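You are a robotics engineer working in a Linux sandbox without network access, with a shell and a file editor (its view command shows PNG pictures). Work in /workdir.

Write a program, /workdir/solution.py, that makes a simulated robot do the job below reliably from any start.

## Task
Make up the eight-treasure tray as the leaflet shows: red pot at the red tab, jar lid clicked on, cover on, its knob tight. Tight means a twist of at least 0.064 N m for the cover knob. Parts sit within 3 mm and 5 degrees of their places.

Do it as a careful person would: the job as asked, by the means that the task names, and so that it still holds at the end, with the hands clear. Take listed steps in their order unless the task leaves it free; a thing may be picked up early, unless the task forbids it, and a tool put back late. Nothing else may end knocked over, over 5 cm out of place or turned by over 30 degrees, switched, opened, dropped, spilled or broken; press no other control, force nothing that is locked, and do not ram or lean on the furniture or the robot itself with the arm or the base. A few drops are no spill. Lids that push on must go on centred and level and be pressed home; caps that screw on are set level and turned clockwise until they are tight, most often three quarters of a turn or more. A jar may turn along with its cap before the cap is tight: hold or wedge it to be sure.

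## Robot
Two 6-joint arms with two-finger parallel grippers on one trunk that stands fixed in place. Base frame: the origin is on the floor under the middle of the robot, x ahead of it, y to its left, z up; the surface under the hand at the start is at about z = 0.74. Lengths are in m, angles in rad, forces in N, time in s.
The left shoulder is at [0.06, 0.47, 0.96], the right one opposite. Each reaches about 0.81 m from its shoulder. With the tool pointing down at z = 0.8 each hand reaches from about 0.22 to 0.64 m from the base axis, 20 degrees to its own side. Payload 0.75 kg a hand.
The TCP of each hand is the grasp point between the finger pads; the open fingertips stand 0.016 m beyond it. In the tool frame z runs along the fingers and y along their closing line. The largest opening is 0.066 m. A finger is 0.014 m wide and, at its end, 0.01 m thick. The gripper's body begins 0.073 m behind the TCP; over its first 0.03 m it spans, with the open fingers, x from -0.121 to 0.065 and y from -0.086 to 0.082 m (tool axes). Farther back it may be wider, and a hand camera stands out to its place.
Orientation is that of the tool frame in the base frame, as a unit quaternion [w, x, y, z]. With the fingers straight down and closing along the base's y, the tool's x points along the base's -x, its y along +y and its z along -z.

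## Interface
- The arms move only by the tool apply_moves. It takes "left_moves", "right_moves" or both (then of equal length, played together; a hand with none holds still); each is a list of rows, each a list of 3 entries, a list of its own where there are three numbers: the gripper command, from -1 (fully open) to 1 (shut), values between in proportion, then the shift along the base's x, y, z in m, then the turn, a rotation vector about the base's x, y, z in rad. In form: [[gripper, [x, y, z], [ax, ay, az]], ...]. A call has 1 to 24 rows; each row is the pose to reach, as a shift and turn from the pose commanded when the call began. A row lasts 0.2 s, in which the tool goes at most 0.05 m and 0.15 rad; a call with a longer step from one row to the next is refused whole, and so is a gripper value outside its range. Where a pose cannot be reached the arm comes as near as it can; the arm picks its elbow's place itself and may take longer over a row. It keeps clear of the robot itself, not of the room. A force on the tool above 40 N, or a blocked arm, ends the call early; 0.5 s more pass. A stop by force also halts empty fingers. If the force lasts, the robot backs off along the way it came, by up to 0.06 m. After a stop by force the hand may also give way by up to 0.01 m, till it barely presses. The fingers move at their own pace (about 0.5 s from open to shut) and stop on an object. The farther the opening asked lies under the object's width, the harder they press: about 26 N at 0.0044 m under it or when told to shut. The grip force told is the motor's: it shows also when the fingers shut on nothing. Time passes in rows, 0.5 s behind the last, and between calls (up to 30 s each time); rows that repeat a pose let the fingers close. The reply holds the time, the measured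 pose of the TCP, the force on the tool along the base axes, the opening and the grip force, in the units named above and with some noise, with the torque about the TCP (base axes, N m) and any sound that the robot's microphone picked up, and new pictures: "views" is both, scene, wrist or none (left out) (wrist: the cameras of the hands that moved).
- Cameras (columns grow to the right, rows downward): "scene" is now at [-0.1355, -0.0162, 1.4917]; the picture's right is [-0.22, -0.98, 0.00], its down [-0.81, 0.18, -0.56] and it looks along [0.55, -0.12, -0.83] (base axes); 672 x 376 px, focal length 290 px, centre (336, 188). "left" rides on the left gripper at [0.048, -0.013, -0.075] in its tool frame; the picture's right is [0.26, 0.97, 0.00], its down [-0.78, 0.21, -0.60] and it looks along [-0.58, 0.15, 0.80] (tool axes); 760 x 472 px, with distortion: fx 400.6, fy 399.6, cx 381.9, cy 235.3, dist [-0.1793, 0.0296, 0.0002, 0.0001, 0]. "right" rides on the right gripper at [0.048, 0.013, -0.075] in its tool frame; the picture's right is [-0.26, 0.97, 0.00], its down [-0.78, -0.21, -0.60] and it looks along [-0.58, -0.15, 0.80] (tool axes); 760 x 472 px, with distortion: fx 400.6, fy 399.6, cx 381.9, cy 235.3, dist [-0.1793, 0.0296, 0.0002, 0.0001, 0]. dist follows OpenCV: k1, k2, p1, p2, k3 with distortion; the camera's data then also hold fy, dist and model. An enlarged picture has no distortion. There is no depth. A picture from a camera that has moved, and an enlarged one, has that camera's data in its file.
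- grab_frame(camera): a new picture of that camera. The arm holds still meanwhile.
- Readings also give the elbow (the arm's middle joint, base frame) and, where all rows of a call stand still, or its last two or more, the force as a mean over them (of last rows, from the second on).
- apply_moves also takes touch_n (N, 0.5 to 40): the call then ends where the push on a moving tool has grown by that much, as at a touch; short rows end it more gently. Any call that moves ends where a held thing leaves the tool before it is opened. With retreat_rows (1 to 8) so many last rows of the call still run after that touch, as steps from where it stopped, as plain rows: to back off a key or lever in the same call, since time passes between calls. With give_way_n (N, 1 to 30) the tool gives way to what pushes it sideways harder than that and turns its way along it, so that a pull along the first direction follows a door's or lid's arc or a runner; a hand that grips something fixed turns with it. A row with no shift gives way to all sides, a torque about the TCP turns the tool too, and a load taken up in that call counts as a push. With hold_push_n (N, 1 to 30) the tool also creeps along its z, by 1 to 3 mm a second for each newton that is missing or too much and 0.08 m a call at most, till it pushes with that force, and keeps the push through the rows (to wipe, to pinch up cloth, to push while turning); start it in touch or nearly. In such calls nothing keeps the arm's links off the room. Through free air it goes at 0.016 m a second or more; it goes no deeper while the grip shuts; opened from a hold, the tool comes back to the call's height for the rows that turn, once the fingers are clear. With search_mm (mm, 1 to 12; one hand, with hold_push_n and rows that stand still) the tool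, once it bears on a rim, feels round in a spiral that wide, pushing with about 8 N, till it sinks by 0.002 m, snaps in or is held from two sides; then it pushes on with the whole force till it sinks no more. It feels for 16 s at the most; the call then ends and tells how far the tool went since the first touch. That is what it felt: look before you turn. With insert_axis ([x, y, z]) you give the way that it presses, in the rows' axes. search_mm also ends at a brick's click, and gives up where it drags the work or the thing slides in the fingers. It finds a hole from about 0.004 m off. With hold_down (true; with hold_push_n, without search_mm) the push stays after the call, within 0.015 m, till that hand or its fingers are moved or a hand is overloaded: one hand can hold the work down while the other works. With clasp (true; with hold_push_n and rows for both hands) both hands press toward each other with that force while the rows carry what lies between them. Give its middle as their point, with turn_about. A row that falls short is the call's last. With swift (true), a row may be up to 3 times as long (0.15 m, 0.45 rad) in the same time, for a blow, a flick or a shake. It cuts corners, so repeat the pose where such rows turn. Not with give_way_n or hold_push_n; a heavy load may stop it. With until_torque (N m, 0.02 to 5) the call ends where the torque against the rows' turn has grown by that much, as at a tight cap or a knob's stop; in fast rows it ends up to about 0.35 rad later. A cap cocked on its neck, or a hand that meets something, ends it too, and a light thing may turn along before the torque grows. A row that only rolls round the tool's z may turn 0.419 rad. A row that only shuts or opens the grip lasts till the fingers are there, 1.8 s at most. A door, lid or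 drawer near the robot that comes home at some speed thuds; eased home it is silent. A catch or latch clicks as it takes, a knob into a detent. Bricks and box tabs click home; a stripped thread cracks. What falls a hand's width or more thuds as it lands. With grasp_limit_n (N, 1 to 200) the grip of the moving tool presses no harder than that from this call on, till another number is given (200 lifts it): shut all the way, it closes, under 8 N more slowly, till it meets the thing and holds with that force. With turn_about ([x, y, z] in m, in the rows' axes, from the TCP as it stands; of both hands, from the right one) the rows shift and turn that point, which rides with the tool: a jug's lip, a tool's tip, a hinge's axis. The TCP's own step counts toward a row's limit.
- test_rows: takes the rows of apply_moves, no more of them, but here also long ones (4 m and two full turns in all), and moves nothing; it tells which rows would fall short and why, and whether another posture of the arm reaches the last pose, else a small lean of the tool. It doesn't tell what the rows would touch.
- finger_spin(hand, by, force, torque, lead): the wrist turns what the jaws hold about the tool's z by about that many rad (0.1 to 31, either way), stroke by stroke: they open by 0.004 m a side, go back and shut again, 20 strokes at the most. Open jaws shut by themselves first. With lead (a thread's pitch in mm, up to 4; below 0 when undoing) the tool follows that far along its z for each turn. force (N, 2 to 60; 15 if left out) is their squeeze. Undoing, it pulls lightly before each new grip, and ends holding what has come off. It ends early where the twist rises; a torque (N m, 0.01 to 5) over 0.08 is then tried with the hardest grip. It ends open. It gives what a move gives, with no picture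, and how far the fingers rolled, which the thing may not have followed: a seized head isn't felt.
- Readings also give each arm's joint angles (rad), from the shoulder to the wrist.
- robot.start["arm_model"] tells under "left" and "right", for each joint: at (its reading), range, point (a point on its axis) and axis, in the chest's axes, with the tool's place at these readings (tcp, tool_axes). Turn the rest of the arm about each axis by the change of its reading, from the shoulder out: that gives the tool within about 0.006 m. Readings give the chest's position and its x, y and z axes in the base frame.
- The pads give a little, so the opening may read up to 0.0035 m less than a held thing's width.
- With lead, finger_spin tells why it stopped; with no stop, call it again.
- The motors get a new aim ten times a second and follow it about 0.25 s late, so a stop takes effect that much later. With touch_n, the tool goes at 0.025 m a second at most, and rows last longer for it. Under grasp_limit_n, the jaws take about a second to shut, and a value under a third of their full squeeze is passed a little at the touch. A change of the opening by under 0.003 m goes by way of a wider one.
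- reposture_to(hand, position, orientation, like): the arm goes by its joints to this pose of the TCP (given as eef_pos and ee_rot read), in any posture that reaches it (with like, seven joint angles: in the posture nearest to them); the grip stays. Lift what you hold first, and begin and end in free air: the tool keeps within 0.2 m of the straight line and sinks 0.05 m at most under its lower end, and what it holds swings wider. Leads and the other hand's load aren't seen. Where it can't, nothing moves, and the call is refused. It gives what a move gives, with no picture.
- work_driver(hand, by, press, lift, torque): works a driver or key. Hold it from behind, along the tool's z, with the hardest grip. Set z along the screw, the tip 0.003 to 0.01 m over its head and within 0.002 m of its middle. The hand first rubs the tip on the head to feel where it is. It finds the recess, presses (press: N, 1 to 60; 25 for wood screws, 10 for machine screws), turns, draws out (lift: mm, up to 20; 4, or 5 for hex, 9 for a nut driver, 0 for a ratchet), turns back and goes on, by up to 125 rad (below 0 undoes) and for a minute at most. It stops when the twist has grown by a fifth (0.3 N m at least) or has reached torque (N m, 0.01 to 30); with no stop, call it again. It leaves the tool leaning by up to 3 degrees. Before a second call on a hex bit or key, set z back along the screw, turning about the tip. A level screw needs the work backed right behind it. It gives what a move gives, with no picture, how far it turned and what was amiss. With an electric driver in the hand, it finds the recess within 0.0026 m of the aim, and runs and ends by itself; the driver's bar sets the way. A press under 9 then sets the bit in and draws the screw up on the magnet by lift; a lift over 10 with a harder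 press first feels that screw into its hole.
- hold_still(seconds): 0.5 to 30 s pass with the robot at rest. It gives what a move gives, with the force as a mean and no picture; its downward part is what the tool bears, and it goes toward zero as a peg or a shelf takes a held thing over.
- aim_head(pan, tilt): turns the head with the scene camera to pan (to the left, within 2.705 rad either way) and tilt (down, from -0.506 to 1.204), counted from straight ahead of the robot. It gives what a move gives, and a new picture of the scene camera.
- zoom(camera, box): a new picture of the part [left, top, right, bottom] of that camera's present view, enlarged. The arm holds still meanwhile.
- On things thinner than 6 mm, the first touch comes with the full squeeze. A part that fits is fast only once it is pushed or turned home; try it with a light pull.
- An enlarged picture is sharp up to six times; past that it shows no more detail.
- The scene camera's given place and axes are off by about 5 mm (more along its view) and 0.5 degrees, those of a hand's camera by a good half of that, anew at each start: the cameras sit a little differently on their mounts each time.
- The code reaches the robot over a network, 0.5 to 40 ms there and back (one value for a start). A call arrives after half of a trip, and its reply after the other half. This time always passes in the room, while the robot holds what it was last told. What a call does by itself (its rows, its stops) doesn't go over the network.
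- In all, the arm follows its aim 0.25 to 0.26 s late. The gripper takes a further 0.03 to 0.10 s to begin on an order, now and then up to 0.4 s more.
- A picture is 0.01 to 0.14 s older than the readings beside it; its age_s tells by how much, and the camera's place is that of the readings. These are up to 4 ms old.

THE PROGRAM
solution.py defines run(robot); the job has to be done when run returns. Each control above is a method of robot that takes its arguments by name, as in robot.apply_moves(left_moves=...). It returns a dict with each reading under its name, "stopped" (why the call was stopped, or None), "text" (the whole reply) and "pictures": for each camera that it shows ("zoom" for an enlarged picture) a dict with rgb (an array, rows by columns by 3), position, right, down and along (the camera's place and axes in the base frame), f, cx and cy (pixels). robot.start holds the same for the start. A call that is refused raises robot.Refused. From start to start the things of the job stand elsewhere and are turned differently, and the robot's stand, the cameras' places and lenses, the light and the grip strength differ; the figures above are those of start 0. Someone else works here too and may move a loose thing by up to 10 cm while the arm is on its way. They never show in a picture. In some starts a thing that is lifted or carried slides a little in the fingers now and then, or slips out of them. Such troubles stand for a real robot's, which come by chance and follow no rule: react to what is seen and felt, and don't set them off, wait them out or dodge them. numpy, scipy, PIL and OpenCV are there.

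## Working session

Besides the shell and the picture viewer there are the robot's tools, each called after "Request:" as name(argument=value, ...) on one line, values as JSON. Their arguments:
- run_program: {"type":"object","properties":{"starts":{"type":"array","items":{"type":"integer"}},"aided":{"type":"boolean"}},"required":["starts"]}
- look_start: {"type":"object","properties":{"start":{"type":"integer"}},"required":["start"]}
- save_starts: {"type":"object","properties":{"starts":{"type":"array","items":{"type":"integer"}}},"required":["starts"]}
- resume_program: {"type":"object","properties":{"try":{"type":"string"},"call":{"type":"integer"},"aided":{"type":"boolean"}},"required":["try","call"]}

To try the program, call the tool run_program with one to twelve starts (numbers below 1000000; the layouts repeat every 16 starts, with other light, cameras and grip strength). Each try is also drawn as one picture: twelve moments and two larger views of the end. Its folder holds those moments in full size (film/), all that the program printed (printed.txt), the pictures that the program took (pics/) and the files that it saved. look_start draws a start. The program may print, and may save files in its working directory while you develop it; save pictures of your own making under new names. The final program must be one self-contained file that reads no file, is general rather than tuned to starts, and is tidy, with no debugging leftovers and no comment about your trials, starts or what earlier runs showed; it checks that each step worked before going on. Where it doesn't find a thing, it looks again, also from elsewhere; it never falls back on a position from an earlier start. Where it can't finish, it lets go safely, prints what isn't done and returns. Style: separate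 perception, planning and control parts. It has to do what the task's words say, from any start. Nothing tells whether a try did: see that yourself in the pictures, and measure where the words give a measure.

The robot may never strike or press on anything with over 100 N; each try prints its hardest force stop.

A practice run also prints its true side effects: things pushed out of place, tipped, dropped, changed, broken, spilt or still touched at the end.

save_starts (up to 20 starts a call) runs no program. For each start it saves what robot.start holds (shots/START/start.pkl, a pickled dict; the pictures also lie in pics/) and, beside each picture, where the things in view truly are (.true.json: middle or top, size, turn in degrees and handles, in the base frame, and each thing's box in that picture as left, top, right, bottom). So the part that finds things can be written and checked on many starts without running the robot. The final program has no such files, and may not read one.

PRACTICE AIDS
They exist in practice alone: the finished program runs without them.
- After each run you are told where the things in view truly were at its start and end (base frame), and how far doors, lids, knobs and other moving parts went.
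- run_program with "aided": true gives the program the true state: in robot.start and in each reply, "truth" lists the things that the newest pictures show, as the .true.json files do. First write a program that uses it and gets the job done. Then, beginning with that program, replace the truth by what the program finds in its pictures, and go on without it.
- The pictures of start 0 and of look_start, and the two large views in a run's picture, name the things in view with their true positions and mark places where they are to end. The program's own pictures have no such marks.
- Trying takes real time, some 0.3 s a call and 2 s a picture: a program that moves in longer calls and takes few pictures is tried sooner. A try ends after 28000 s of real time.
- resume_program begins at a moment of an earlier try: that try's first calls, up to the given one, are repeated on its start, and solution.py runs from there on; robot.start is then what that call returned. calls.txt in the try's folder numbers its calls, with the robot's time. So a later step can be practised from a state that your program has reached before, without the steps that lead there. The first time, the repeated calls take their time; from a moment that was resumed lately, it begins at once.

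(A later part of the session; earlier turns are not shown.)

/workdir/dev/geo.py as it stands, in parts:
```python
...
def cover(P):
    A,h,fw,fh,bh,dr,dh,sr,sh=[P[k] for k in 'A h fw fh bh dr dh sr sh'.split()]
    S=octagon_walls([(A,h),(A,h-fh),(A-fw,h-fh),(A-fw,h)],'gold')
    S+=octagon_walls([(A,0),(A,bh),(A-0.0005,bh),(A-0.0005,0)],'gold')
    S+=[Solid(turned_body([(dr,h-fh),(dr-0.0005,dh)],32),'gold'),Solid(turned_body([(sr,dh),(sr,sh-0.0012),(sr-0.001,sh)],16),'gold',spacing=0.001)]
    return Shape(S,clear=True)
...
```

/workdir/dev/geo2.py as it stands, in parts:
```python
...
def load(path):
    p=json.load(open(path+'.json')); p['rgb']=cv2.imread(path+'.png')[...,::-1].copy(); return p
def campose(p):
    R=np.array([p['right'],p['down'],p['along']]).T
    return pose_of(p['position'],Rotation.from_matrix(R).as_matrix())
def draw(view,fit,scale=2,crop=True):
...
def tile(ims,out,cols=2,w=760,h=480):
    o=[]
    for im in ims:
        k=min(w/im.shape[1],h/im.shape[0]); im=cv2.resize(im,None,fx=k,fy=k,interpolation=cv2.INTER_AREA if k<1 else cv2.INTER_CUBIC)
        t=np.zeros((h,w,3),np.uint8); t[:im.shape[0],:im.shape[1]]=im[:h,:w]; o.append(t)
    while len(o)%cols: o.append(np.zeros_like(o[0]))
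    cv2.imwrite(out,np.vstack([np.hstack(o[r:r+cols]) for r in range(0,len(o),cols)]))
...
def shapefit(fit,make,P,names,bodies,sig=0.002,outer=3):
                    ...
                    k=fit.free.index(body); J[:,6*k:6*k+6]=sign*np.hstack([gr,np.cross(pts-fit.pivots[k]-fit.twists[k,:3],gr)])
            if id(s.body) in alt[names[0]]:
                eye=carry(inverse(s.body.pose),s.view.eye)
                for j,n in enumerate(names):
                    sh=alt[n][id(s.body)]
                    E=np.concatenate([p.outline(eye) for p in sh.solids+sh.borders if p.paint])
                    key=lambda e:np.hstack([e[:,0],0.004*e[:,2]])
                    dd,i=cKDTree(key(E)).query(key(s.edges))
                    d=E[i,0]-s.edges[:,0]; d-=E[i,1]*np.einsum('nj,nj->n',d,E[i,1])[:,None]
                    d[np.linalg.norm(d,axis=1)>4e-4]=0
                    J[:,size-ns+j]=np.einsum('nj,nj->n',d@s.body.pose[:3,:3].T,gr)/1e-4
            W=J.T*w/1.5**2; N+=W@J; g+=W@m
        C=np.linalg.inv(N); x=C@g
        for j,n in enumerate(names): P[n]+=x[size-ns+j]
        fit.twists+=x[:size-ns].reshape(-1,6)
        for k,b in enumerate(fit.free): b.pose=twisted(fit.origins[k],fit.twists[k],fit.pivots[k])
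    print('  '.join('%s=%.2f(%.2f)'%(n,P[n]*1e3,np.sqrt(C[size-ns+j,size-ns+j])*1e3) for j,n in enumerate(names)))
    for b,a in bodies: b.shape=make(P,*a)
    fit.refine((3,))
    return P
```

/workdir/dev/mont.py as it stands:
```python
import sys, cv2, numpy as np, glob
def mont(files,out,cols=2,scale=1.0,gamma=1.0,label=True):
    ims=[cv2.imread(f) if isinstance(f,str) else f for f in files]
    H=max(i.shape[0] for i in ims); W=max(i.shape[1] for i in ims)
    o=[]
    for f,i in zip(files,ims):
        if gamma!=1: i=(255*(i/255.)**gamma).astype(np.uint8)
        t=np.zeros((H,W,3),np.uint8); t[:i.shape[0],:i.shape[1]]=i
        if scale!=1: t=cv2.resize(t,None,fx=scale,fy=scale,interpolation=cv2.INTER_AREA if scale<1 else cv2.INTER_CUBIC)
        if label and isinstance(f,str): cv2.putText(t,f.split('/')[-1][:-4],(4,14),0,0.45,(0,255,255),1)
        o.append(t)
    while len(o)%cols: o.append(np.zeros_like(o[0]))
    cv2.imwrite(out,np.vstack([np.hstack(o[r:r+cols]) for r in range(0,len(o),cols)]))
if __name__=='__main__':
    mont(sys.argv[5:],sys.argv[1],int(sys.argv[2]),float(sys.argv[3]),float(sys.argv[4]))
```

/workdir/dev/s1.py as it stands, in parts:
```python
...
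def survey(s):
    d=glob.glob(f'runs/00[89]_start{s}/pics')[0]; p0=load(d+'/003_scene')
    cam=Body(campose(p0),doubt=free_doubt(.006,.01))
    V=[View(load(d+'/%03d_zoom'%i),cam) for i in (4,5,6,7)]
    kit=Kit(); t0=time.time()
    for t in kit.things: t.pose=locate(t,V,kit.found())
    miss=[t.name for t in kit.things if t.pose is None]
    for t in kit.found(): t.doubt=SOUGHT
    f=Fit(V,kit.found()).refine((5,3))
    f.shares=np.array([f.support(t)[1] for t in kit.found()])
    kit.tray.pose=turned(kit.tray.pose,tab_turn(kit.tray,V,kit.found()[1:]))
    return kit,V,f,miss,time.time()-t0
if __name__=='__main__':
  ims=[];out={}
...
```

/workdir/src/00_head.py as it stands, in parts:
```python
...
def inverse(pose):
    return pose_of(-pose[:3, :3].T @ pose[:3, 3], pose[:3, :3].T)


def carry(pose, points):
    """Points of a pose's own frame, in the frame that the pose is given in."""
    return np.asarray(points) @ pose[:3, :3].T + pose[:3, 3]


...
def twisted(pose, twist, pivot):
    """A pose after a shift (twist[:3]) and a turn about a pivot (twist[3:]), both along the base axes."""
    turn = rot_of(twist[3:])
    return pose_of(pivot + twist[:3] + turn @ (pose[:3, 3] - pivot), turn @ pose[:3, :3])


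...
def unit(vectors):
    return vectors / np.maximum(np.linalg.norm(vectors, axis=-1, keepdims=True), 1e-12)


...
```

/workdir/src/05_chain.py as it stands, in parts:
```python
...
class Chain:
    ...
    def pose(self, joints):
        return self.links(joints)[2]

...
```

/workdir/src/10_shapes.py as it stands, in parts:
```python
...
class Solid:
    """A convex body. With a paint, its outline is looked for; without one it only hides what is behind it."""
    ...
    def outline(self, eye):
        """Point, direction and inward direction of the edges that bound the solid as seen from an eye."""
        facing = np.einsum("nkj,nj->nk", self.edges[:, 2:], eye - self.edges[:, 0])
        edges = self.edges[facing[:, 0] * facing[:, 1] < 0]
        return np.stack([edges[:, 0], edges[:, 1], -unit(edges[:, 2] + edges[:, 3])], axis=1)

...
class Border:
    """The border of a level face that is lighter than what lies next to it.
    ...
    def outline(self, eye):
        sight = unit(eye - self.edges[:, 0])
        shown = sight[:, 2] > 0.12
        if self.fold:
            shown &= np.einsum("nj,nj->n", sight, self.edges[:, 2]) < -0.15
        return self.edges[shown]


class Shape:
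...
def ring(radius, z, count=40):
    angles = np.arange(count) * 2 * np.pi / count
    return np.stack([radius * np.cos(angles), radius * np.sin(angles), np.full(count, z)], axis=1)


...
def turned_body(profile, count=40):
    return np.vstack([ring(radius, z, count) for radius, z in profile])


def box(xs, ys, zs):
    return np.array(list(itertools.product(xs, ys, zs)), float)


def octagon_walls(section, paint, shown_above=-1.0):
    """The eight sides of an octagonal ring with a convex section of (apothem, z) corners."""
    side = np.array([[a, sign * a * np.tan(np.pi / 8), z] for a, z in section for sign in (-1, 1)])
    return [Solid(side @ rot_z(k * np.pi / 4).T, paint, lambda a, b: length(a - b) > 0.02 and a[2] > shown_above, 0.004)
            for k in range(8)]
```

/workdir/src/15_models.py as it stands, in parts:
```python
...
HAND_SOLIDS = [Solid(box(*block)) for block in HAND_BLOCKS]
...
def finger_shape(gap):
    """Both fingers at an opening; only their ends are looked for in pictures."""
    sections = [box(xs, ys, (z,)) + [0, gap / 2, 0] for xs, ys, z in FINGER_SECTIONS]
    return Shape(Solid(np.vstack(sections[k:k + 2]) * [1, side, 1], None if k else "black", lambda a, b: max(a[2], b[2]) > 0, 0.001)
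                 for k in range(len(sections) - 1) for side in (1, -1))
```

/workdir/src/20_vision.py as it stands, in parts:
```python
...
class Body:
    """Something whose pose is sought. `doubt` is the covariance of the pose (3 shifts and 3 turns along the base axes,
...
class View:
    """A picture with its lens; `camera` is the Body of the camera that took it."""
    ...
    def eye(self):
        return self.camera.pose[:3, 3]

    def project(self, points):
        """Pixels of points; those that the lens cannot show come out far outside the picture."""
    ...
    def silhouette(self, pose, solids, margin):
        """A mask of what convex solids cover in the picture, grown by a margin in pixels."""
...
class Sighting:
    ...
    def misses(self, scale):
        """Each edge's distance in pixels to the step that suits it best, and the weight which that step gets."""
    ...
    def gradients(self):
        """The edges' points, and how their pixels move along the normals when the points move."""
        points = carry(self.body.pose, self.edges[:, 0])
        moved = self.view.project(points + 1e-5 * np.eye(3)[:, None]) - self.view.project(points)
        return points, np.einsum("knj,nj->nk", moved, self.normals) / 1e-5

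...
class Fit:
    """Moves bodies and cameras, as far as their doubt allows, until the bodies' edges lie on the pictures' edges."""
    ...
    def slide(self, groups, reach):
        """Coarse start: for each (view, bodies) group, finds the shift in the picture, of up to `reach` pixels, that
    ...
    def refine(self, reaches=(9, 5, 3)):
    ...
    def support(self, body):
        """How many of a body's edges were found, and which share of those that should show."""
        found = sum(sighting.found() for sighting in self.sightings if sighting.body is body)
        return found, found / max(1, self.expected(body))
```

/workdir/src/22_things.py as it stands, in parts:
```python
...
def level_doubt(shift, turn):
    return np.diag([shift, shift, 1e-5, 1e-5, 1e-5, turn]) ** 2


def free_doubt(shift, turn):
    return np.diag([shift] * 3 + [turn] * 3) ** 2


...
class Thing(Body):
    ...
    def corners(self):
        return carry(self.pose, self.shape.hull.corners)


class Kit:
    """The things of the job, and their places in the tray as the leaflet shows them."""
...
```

```bash
cd /workdir; cat runs/010_start0/dev.txt | sed 's/.name.: //; s/.size.*.yaw.://; s/.foot_top.*//'; python3 dev/mont.py tmp/a.png 3 0.8 1 runs/010_start0/look0{01,03,05,08,09,10,11,12,13}.jpg
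```

```text
left True [-1.8 -0.6  2.7  1.3 -1.9 -0.9]
right True [-2.1 -2.3  3.   0.3  1.8  0.3]
[('tray', '[515.9 -25.5   0. ] [   0.    -0.  -179.9]'), ('red pot', '[ 319.1 -135.7   -0. ] [-0.  -0.   1.8]'), ('teal pot', '[ 435.5 -239.7   -0. ] [-0.  0.  5.]'), ('orange pot', '[305.1 332.3  -0. ] [ -0.   -0.  174.2]'), ('purple pot', '[314.3  96.7  -0. ] [ 0.  -0.  -1.4]'), ('yellow pot', '[ 581.6 -262.5    0. ] [-0.  -0.  94.8]'), ('blue pot', '[333.3 -17.6  -0. ] [ 0.  -0.  -3.8]'), ('pink pot', '[ 318.6 -264.9   -0. ] [-0.  -0.   9.9]'), ('green pot', '[330.2 224.2  -0. ] [ 0.  -0.   2.5]'), ('cover', '[507.7 246.2   0. ] [ 0.  -0.  -0.5]'), ('seed jar', '[ 345.6 -381.4    0. ] [-0. -0.  1.]'), ('jar lid', '[ 477.9 -346.    -0. ] [ 0.   0.  -1.5]'), ('cover knob', '[ 612.3 -358.1   -0. ] [0.  0.  0.6]')]
  look001 t=22 right corr [ 5.9 -3.7  2.6] [ 1.2 -2.6  0.5] sd [1.6 0.9 0.9] tra:58/60 ora:147/184 gre:178/197 cov:543/788  0.6s
  look002 t=24 right corr [-0.2 -0.1  0.5] [ 0.  -0.1 -0. ] sd [1.1 0.7 0.7] tra:88/102 ora:141/184 gre:191/211 cov:544/790  0.7s
  look003 t=48 right corr [-2.5  1.2  0.1] [0.4 0.1 0.4] sd [0.6 0.7 0.3] tra:123/126 red:192/194 yel:80/85 blu:100/117 pin:121/145 jar:3/18  1.0s
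entry [-1.6 -1.9 -0.5 -5.7  7.9 -4.3]
  look004 t=51 right corr [ 0.   0.2 -0.3] [-0.1 -0.  -0. ] sd [0.5 0.6 0.2] tra:102/112 red:130/134 yel:19/23 blu:28/45 pin:81/116  0.7s
down [0.5 0.8 1.2 0.9 1.3 0.5]
down [0.5 0.8 1.2 0.9 1.3 0.5]
  look005 t=54 right corr [ 0.  -0.1  0.2] [0. 0. 0.] sd [0.5 0.6 0.1] tra:57/63 red:117/124 blu:34/48 pin:62/69  0.5s
{'red snack pot', 'centre': [0.316, -0.135, 0.765],  -88.0, 'tilt': 0, 
gap 0.0112 26.1
  look006 t=56 right corr [-0.1  0.1  0.2] [ 0. -0.  0.] sd [0.5 0.5 0.4] tra:34/37 red:91/100 blu:35/49 pin:66/67  0.5s
hold [-4.9 -0.6 52.6] [ 319.3 -137.8    0.2] [-1.8 -0.2  1.4] {'red snack pot', 'centre': [0.316, -0.136, 0.766],  -88.0, 'tilt': 0, 
F 0 [ 0.3 -0.4  0.1 -1.2 -1.1  1.1] [0.7, -0.2, -0.4] [0.05, -0.03, 0.01] [  0.3 -19.1  -9.9   0.9   1.6   2. ]
F 5 [ 0.5  0.  -0.   1.  -2.7  1.2] [0.8, 0.2, 4.7] [-0.15, 0.13, 0.04] [ 1.9 -8.7 -6.9  3.9  3.4  2. ]
F 10 [ 0.4 -0.1 -0.   0.8 -2.5  3.2] [-0.2, 0.1, 6.4] [0.08, -0.04, 0.04] [ 1.2  0.4 -5.1  4.6  6.4  4. ]
F 15 [ 0.5 -0.1 -0.   0.5 -2.3  1.1] [-0.6, -0.5, 10.5] [0.09, -0.13, 0.11] [ 1.1  8.8 -0.9  5.3  4.9  7.6]
F 20 [ 0.5 -0.1 -0.1  0.7 -0.9 -0.8] [0.1, -0.4, 15.0] [0.08, -0.17, 0.07] [ 2.6 14.6  6.5  4.2  3.2  2. ]
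  look007 t=66 right corr [-0.2  0.   0.2] [-0.  0.  0.] sd [0.5 0.5 0.4] tra:34/37 red:91/100 blu:35/51 pin:69/69  0.5s
[ 319.8 -138.     0.3] [-2.2 -0.3  1.4]
F 10 [ 0.2 -0.1  0.  -0.2 -0.1 -0. ] [1.1, 0.0, 8.0] [0.04, -0.02, 0.03] [ 4.1 -0.8 -1.   0.8  1.4  3. ]
F 0 [ 0.2 -0.   0.1 -1.2 -1.6  2.6] [0.1, 1.0, -0.2] [0.11, 0.04, 0.04] [  1.7 -20.6  -7.2   1.7   0.8   3. ]
  look008 t=73 right corr [ 0.3  0.  -0.3] [-0.   0.  -0.1] sd [0.6 0.6 0.4] tra:57/58 red:89/99 blu:49/69 pin:139/173 jar:0/13  0.6s
hold [-4.8 -0.4 52.5] [ 319.5 -138.    50. ] [-1.5  0.   1.6] {'red snack pot', 'centre': [0.316, -0.136, 0.815],  -88.0, 'tilt': 0, 
leeway 0.09034382260499774
  look009 t=77 right corr [0.4 0.3 0.2] [-0.   0.4 -0.1] sd [0.9 1.  0.5] tra:93/114 red:94/100 tea:67/96 cov:27/27  0.7s
hold [-4.5  0.3 51.9] [444.2 -25.6  61.2] [1.7 0.5 0.6] {'red snack pot', 'centre': [0.442, -0.026, 0.826],  -90.0, 'tilt': 1, 
  look010 t=79 right corr [ 0.3 -0.   0.1] [ 0.  -0.3  0. ] sd [1.  1.  0.5] tra:103/115 red:76/100 cov:15/15 AMISS ['teal pot'] 0.9s
[-0.4  0.1  1.2  1.8 -1.6  0.4]
[-1.3 -0.4 -2.9 -3.8  2.4 -0.5]
[-0.4 -0.5 -2.  -1.2  1.2  1.3]
  look011 t=84 right corr [-0.2 -0.4  0.4] [-0.   0.1 -0. ] sd [1.3 1.2 0.4] tra:92/114 red:65/71  0.3s
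[0.2 1.2 2.4] [ 0.2  0.3 -0.3] {'red snack pot', 'centre': [0.443, -0.025, 0.771],  -90.0, 'tilt': 0, 
  look012 t=89 right corr [-0.1  0.5 -0.2] [ 0.1 -0.1 -0.2] sd [0.6 0.8 0.4] tra:187/229 red:139/144 tea:64/94 cov:16/16  0.7s
[0.1 0.6 2.2] [-0.1  0.2 -0.1] {'red snack pot', 'centre': [0.443, -0.025, 0.771],  -90.0, 'tilt': 0, 
  look013 t=92 right corr [ 0.1 -0.1 -0.3] [-0.3  0.   0.2] sd [0.9 0.9 0.3] tra:96/110 red:19/24 tea:69/92 lid:27/27  0.6s
gap 0.0089
[-2.3 -6.   0.2  3.5 -2.5  6.8] [4.4, 5.8, -1.6]
[ -2.8 -14.9  -0.1   5.6  -1.8   6.8] [5.3, 5.8, -1.6]
[ -3.2 -25.   -0.2   4.6  -0.8   8.3] [4.5, 5.5, -1.4]
  look014 t=108 right corr [-0.1  0.3  0.3] [-0. -0. -0.] sd [0.8 0.9 1.1] tea:28/40 yel:14/19 lid:30/30 AMISS ['tray'] 0.6s
[515.5 -25.8   0. ] [  0.   0. 180.] {'lacquer tray', 'centre': [0.501, -0.051, 0.755],  -90.0, 'tilt': 0, 
taken
  look015 t=112 right corr [ 0.5 -0.1  0.7] [-0.2 -0.1  0.3] sd [0.8 0.7 0.5] yel:150/168 pin:92/101 jar:82/135 lid:50/50 kno:41/54  0.5s
  look016 t=114 right corr [-0.5 -0.8  1.3] [-0.2  0.   0.2] sd [0.9 0.8 0.5] yel:117/128 pin:88/103 jar:83/130 lid:37/37 kno:43/55  0.7s
  look017 t=118 right corr [-0.5  0.4 -0.2] [0.1 0.1 0.1] sd [0.9 0.8 0.8] tea:48/69 yel:108/112 lid:42/44 kno:41/52  0.5s
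  look018 t=121 right corr [-0.  -0.4  0.4] [-0.1  0.   0.1] sd [1.  0.7 0.7] tea:47/61 yel:81/83 lid:50/50 kno:34/46  0.5s
  look019 t=125 right corr [ 0.8  1.3 -2. ] [ 0.2 -0.1 -0.2] sd [1.  0.9 0.8] yel:87/87 kno:31/36  0.3s
  look020 t=127 right corr [ 0.1  0.1 -0.9] [ 0.3  0.1 -0.3] sd [1.  0.8 0.5] yel:104/111 kno:37/47  0.3s
  look021 t=133 left corr [-5.3  4.9 -0.3] [-0.8  0.6  0.1] sd [4.8 5.  0.2] tra:18/31 cov:380/402  0.6s
  look022 t=135 left corr [-1.9  0.6  0.1] [-0.9  0.4  1. ] sd [4.1 4.2 0.2] cov:416/425 AMISS ['tray'] 1.1s
```

View /workdir/tmp/a.png

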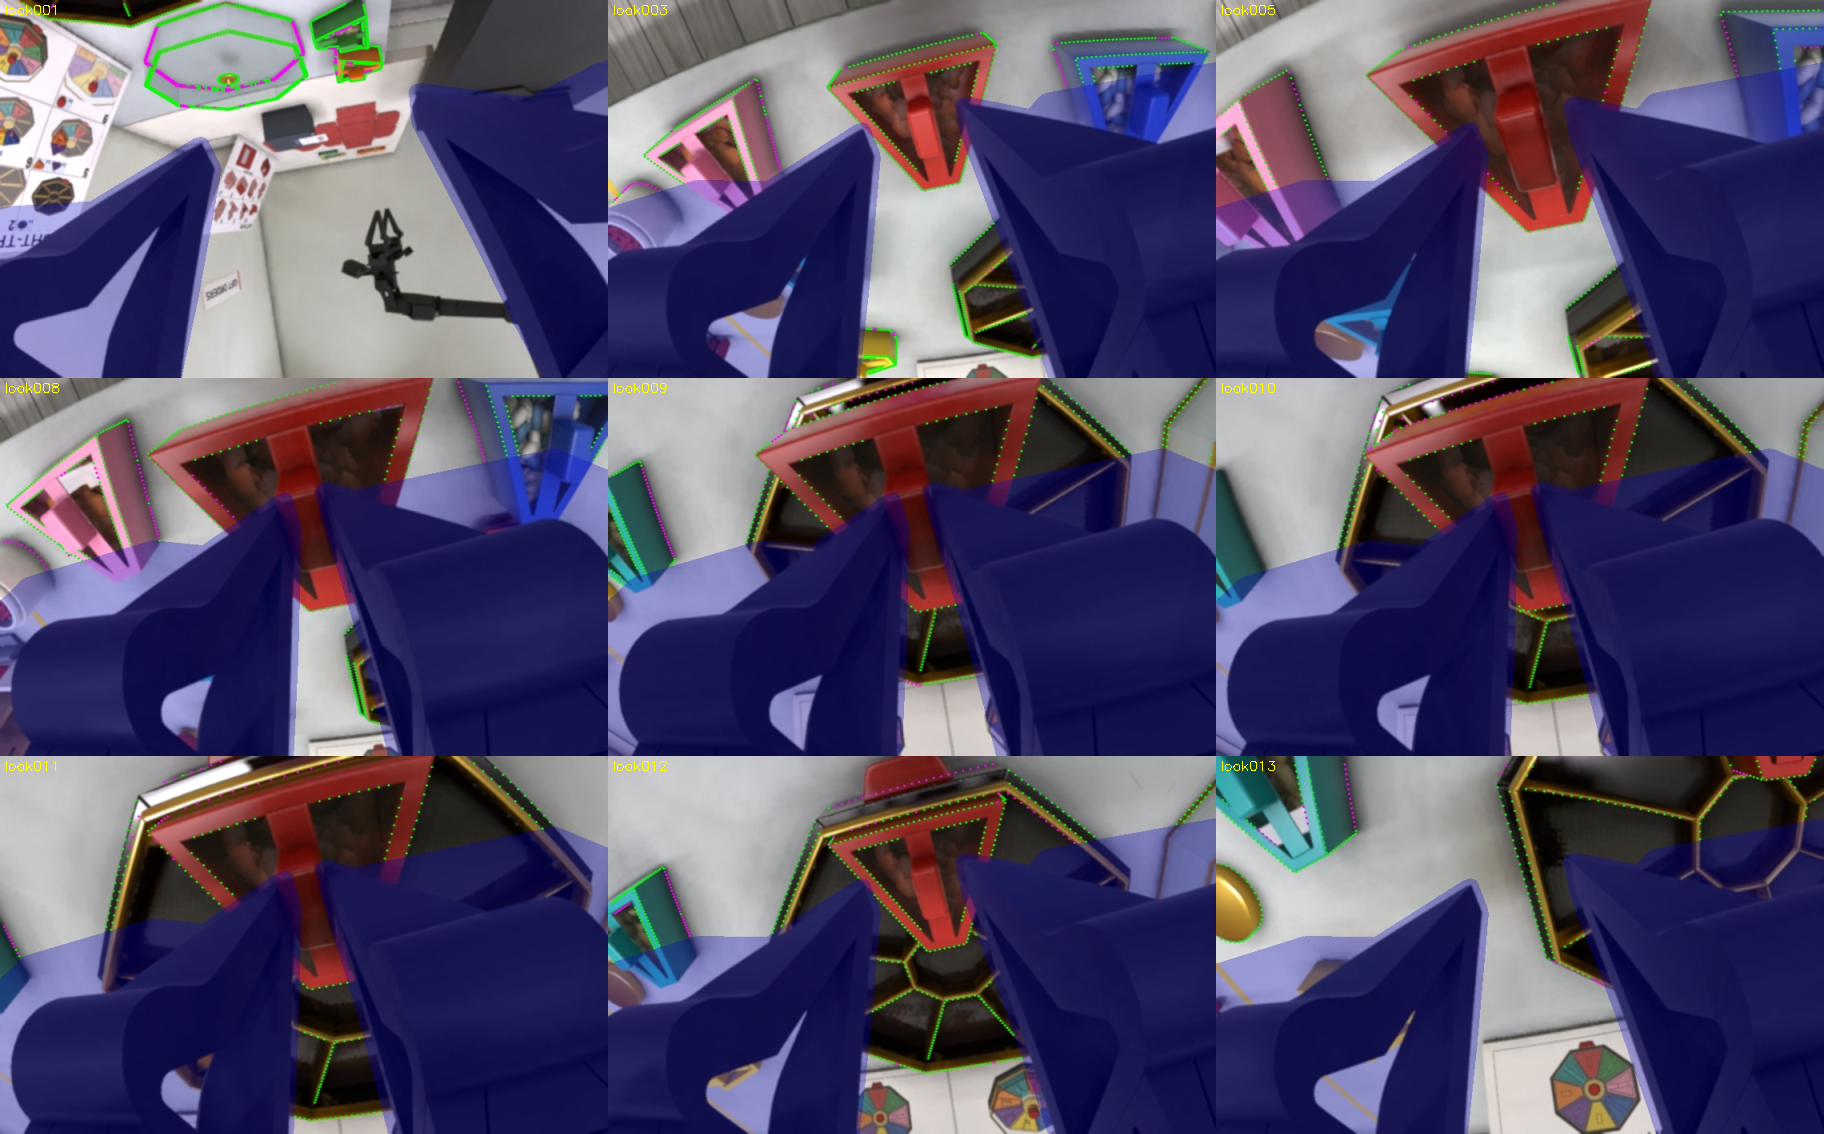

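```bash
cd /workdir; cat > dev/h1.py <<'E'
exec(open('/workdir/dev/geo2.py').read())
ims=[]
for k in range(4):
    p,head,tool,gap=pickle.load(open(f'runs/010_start0/hand{k}.pkl','rb'))
    v=View(p,Body(head)); im=(255*(p['rgb'][...,::-1]/255.)**0.5).astype(np.uint8).copy()
    im=cv2.resize(im,None,fx=2,fy=2,interpolation=cv2.INTER_CUBIC)
    for so in HAND_SOLIDS+finger_shape(round(gap,3)).solids:
        u=v.project(carry(tool,so.corners))*2; cv2.polylines(im,[cv2.convexHull(u.round().astype(np.int32))],True,(0,0,255),1,cv2.LINE_AA)
    o=v.project(carry(tool,np.vstack([np.zeros(3),0.03*np.eye(3)])))*2
    for j,c in enumerate([(0,0,255),(0,255,0),(255,0,0)]): cv2.line(im,tuple(o[0].astype(int)),tuple(o[j+1].astype(int)),c,2)
    print(np.round(inverse(tool)[:3,:3]@unit(tool[:3,3]-v.eye),2))
    ims.append(im)
tile(ims,'tmp/a.png',2,960,540)
E
python3 dev/h1.py; python3 dev/mont.py tmp/b.png 3 0.8 1 runs/010_start0/look0{14,15,16,17,19,20,21,22}.jpg
```

```text
[ 0.61 -0.69  0.4 ]
[0.97 0.23 0.12]
[ 0.11 -0.99  0.13]
[-0.06  0.99  0.12]
```

View /workdir/tmp/a.png

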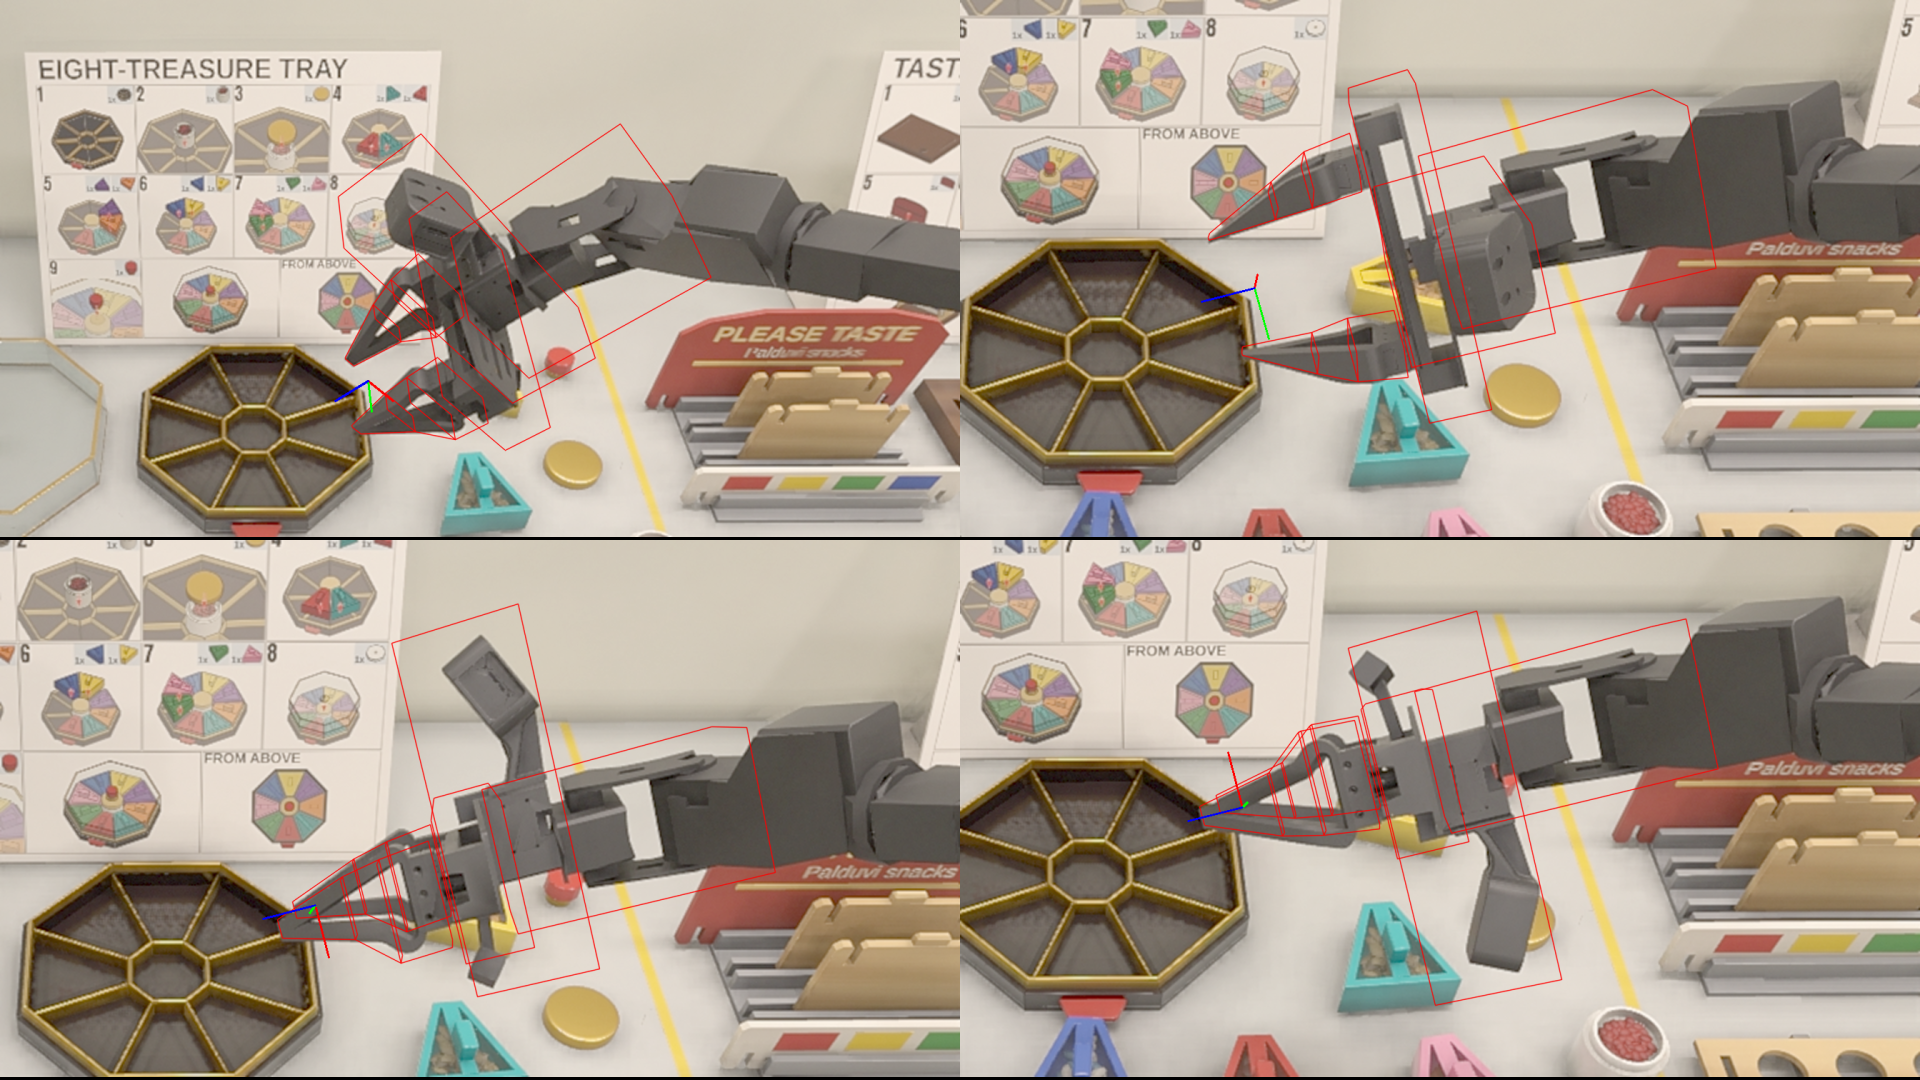

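View /workdir/tmp/b.png

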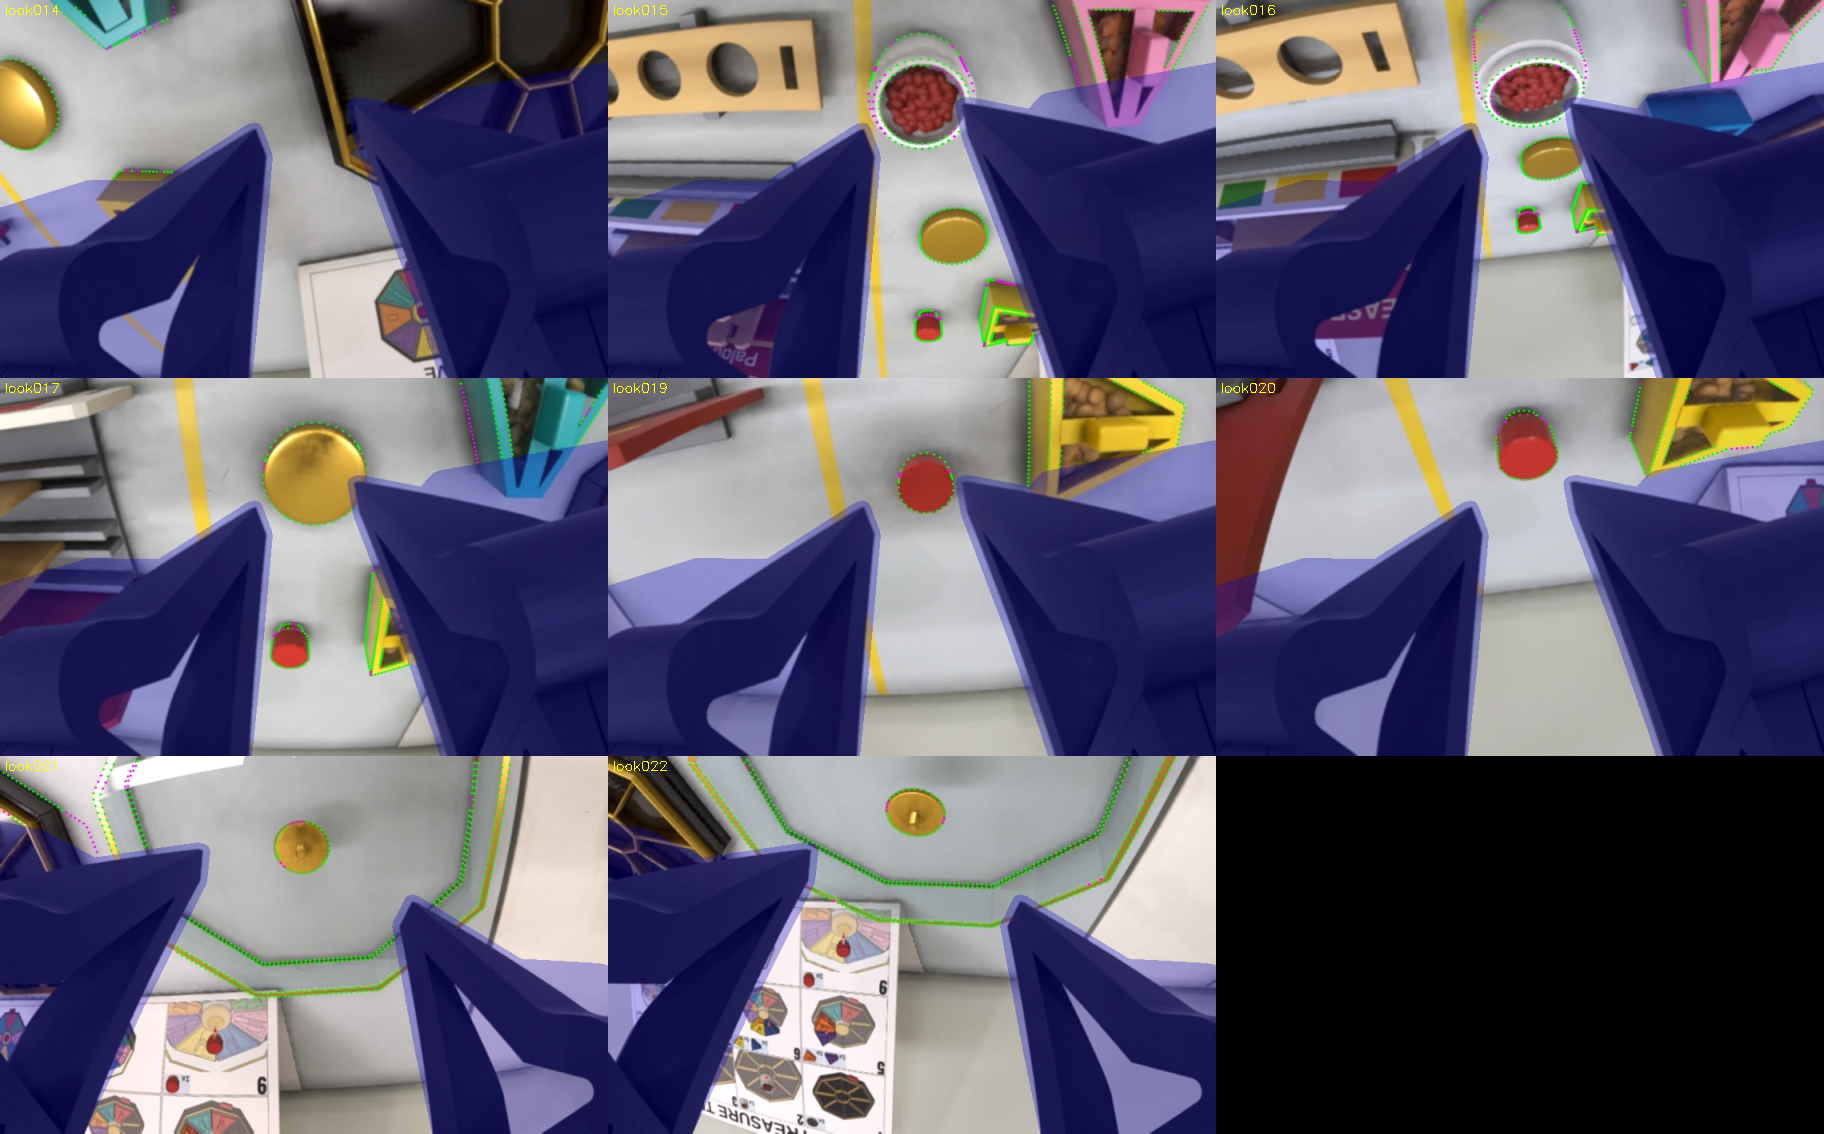

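```bash
cd /workdir; cat >> dev/geo2.py <<'E'
def loadlook(path,after=True):
    st=pickle.load(open(path,'rb')); p=dict(st['picture']); p['rgb']=cv2.imdecode(p['rgb'],1)
    kit=Kit()
    for t,P,pl in zip(kit.things,st['after' if after else 'poses'],st['placed']): t.pose=P; t.placed=pl
    v=View(p,Body(st['camera'],doubt=free_doubt(.003,.02)))
    v.blind=v.silhouette(st['camera']@inverse(st['mount']),finger_shape(round(st['gap'],3)).solids,7)
    return st,kit,v
def crop(v,pts,margin=12,gain=200):
    u=v.project(pts); lo=np.maximum(u.min(0)-margin,0).astype(int); hi=(u.max(0)+margin).astype(int)
    return np.clip(v.image[lo[1]:hi[1],lo[0]:hi[0],::-1]*gain,0,255).astype(np.uint8)
E
cat > dev/h2.py <<'E'
exec(open('/workdir/dev/geo2.py').read())
ims=[]
for n,name in ((15,'jar'),(16,'jar'),(16,'lid'),(18,'lid'),(18,'knob'),(20,'knob')):
    st,kit,v=loadlook(f'runs/010_start0/look{n:03d}.pkl'); ims.append(crop(v,getattr(kit,name).corners()))
st,kit,v=loadlook(f'runs/010_start0/look022.pkl'); ims.append(crop(v,carry(kit.cover.pose,box((-.02,.02),(-.02,.02),(.044,.05))))); ims.append(crop(v,carry(kit.cover.pose,box((.09,.12),(-.06,-.02),(0,.044)))))
st,kit,v=loadlook(f'runs/010_start0/look021.pkl'); ims.append(crop(v,carry(kit.cover.pose,box((0.0,.06),(-.12,-.1),(0,.044)))))
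tile(ims,'tmp/a.png',3,500,380)
E
python3 dev/h2.py
```

```text
(no output)
```

View /workdir/tmp/a.png

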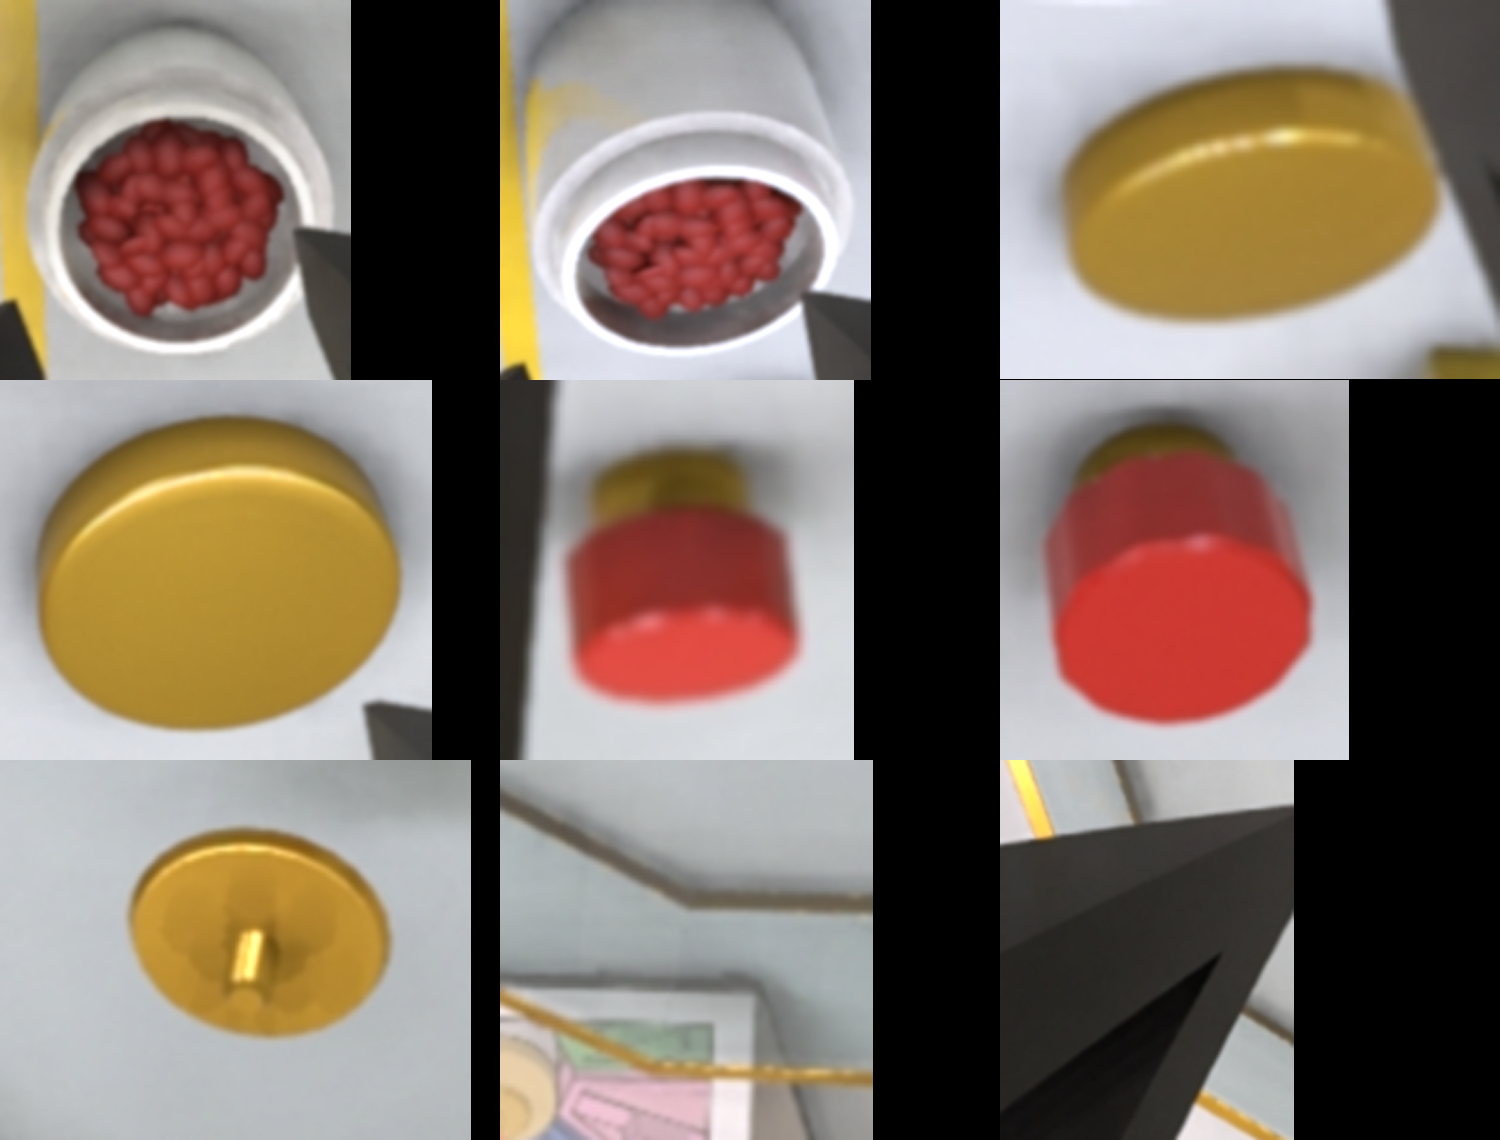

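```bash
cd /workdir; cat > dev/h3.py <<'E'
exec(open('/workdir/dev/geo2.py').read())
def setup(ns,names):
    V=[]
    for n in ns:
        st,kit,v=loadlook(f'runs/010_start0/look{n:03d}.pkl'); V.append(v)
    things=[t for t in kit.things if t.name in names]
    for t in things: t.doubt=level_doubt(.002,.02)
    return kit,V,things
def shapefit(fit,make,P,names,bodies,sig=0.002,outer=4):
    P=dict(P); P0=dict(P)
    for it in range(outer):
        for b,a in bodies: b.shape=make(P,*a)
        fit.refine((4,3))
        ns=len(names); size=6*len(fit.free)+ns
        N=block_diag(*[np.linalg.inv(b.doubt) for b in fit.free],np.eye(ns)/sig**2); g=-N@np.r_[fit.twists.ravel(),[P[n]-P0[n] for n in names]]
        alt={}
        for n in names:
            Q=dict(P); Q[n]+=1e-4
            alt[n]={id(b):make(Q,*a) for b,a in bodies}
        for s in fit.sightings:
            m,w=s.misses(1.5); pts,gr=s.gradients(); J=np.zeros((len(m),size))
            for body,sign in ((s.body,1),(s.view.camera,-1)):
                if body in fit.free:
                    k=fit.free.index(body); J[:,6*k:6*k+6]=sign*np.hstack([gr,np.cross(pts-fit.pivots[k]-fit.twists[k,:3],gr)])
            if id(s.body) in alt[names[0]]:
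                eye=carry(inverse(s.body.pose),s.view.eye)
                for j,n in enumerate(names):
                    sh=alt[n][id(s.body)]
                    E=np.concatenate([p.outline(eye) for p in sh.solids+sh.borders if p.paint])
                    key=lambda e:np.hstack([e[:,0],0.004*e[:,2]])
                    dd,i=cKDTree(key(E)).query(key(s.edges))
                    d=E[i,0]-s.edges[:,0]; d-=E[i,1]*np.einsum('nj,nj->n',d,E[i,1])[:,None]
                    d[np.linalg.norm(d,axis=1)>4e-4]=0
                    J[:,size-ns+j]=np.einsum('nj,nj->n',d@s.body.pose[:3,:3].T,gr)/1e-4
            W=J.T*w/1.5**2; N+=W@J; g+=W@m
        C=np.linalg.inv(N); x=C@g
        for j,n in enumerate(names): P[n]+=x[size-ns+j]
        fit.twists+=x[:size-ns].reshape(-1,6)
        for k,b in enumerate(fit.free): b.pose=twisted(fit.origins[k],fit.twists[k],fit.pivots[k])
    print('  '.join('%s=%.2f(%.2f)'%(n,P[n]*1e3,np.sqrt(C[size-ns+j,size-ns+j])*1e3) for j,n in enumerate(names)))
    for b,a in bodies: b.shape=make(P,*a)
    fit.refine((3,))
    print([(b.name,fit.support(b)) for b,a in bodies])
    return P
def make(P,kind):
    globals().update(P)
    if kind=='jar': return Shape([Solid(turned_body([(jr-0.002,0),(jr,0.002),(jr,js-0.001),(jr-0.001,js)]),'white'),Solid(turned_body([(nr,js),(nr,jt)]),'white')],[Border(ring(nr,jt),'white'),Border(ring(ir,jt)[::-1],'white')])
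    if kind=='lid': return Shape([Solid(turned_body([(lr,0),(lr,lh-0.002),(lr-.0006,lh-.0006),(lr-.002,lh)]),'gold')])
    if kind=='knob': return Shape([Solid(turned_body([(kr-.0005,kb),(kr,kb+.0005),(kr,kt-.0005),(kr-.0005,kt)],24),'red'),Solid(turned_body([(cr,0),(cr,kb)],24),'gold')])
    if kind=='cover': return Shape([*octagon_walls([(a,z) for a in (ti,to) for z in (tb,tt)],'trim'),*octagon_walls([(a,z) for a in (bo-.0005,bo) for z in (0,bt)],'trim'),
        Solid(turned_body([(dr,dz-.002),(dr,dz)],32),'gold'),Solid(turned_body([(.002,dz),(.002,sz)],16),'gold',None,0.001)],clear=True)
if __name__=='__main__':
    kit,V,things=setup([3,15,16,17,18,19,20],['seed jar','jar lid','cover knob','yellow pot','pink pot','teal pot'])
    f=Fit(V,things).refine((7,4))
    P=dict(jr=.0275,js=.038,nr=.024,jt=.046,ir=.021,lr=.0285,lh=.012,kr=.0145,kb=.008,kt=.026,cr=.01)
    shapefit(f,make,P,list(P),[(kit.jar,['jar']),(kit.lid,['lid']),(kit.knob,['knob'])])
    ims=[]
    for v,t in ((V[1],kit.jar),(V[2],kit.jar),(V[4],kit.knob)):
        g=Fit([v],[t]); g.sightings=[s for s in f.sightings if s.body is t]; ims.append(draw(v,g,4))
    kit,V,things=setup([1,2,21,22],['cover','green pot','orange pot'])
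    d='runs/008_start0/pics'; cam=Body(campose(load(d+'/003_scene')),doubt=free_doubt(.006,.01)); V+=[View(load(d+'/%03d_zoom'%i),cam) for i in (4,6)]
    f=Fit(V,things).slide([(V[4],things),(V[5],things)],10).refine((7,4))
    P=dict(ti=.1146,to=.1166,tb=.0405,tt=.0423,bo=.1166,bt=.003,dr=.015,dz=.044,sz=.053)
    shapefit(f,make,P,['ti','tb','tt','bt','dr','dz','to'],[(kit.cover,['cover'])],sig=.001)
    for v in (V[2],V[3],V[5]): ims.append(draw(v,f,3))
    tile(ims,'tmp/a.png',3,620,420)
E
python3 dev/h3.py
```

```text
jr=28.10(0.25)  js=39.28(1.08)  nr=23.80(0.15)  jt=45.80(0.61)  ir=21.49(0.14)  lr=28.32(0.17)  lh=11.38(0.37)  kr=14.68(0.11)  kb=10.29(0.37)  kt=25.34(0.34)  cr=10.63(0.27)
[('seed jar', (226, 0.7820069204152249)), ('jar lid', (172, 0.9885057471264368)), ('cover knob', (272, 0.9411764705882353))]
ti=112.43(0.12)  tb=42.19(0.16)  tt=42.80(0.15)  bt=3.82(0.14)  dr=15.54(0.09)  dz=43.61(0.24)  to=116.29(0.12)
[('cover', (2962, 0.7699506108656096))]
```

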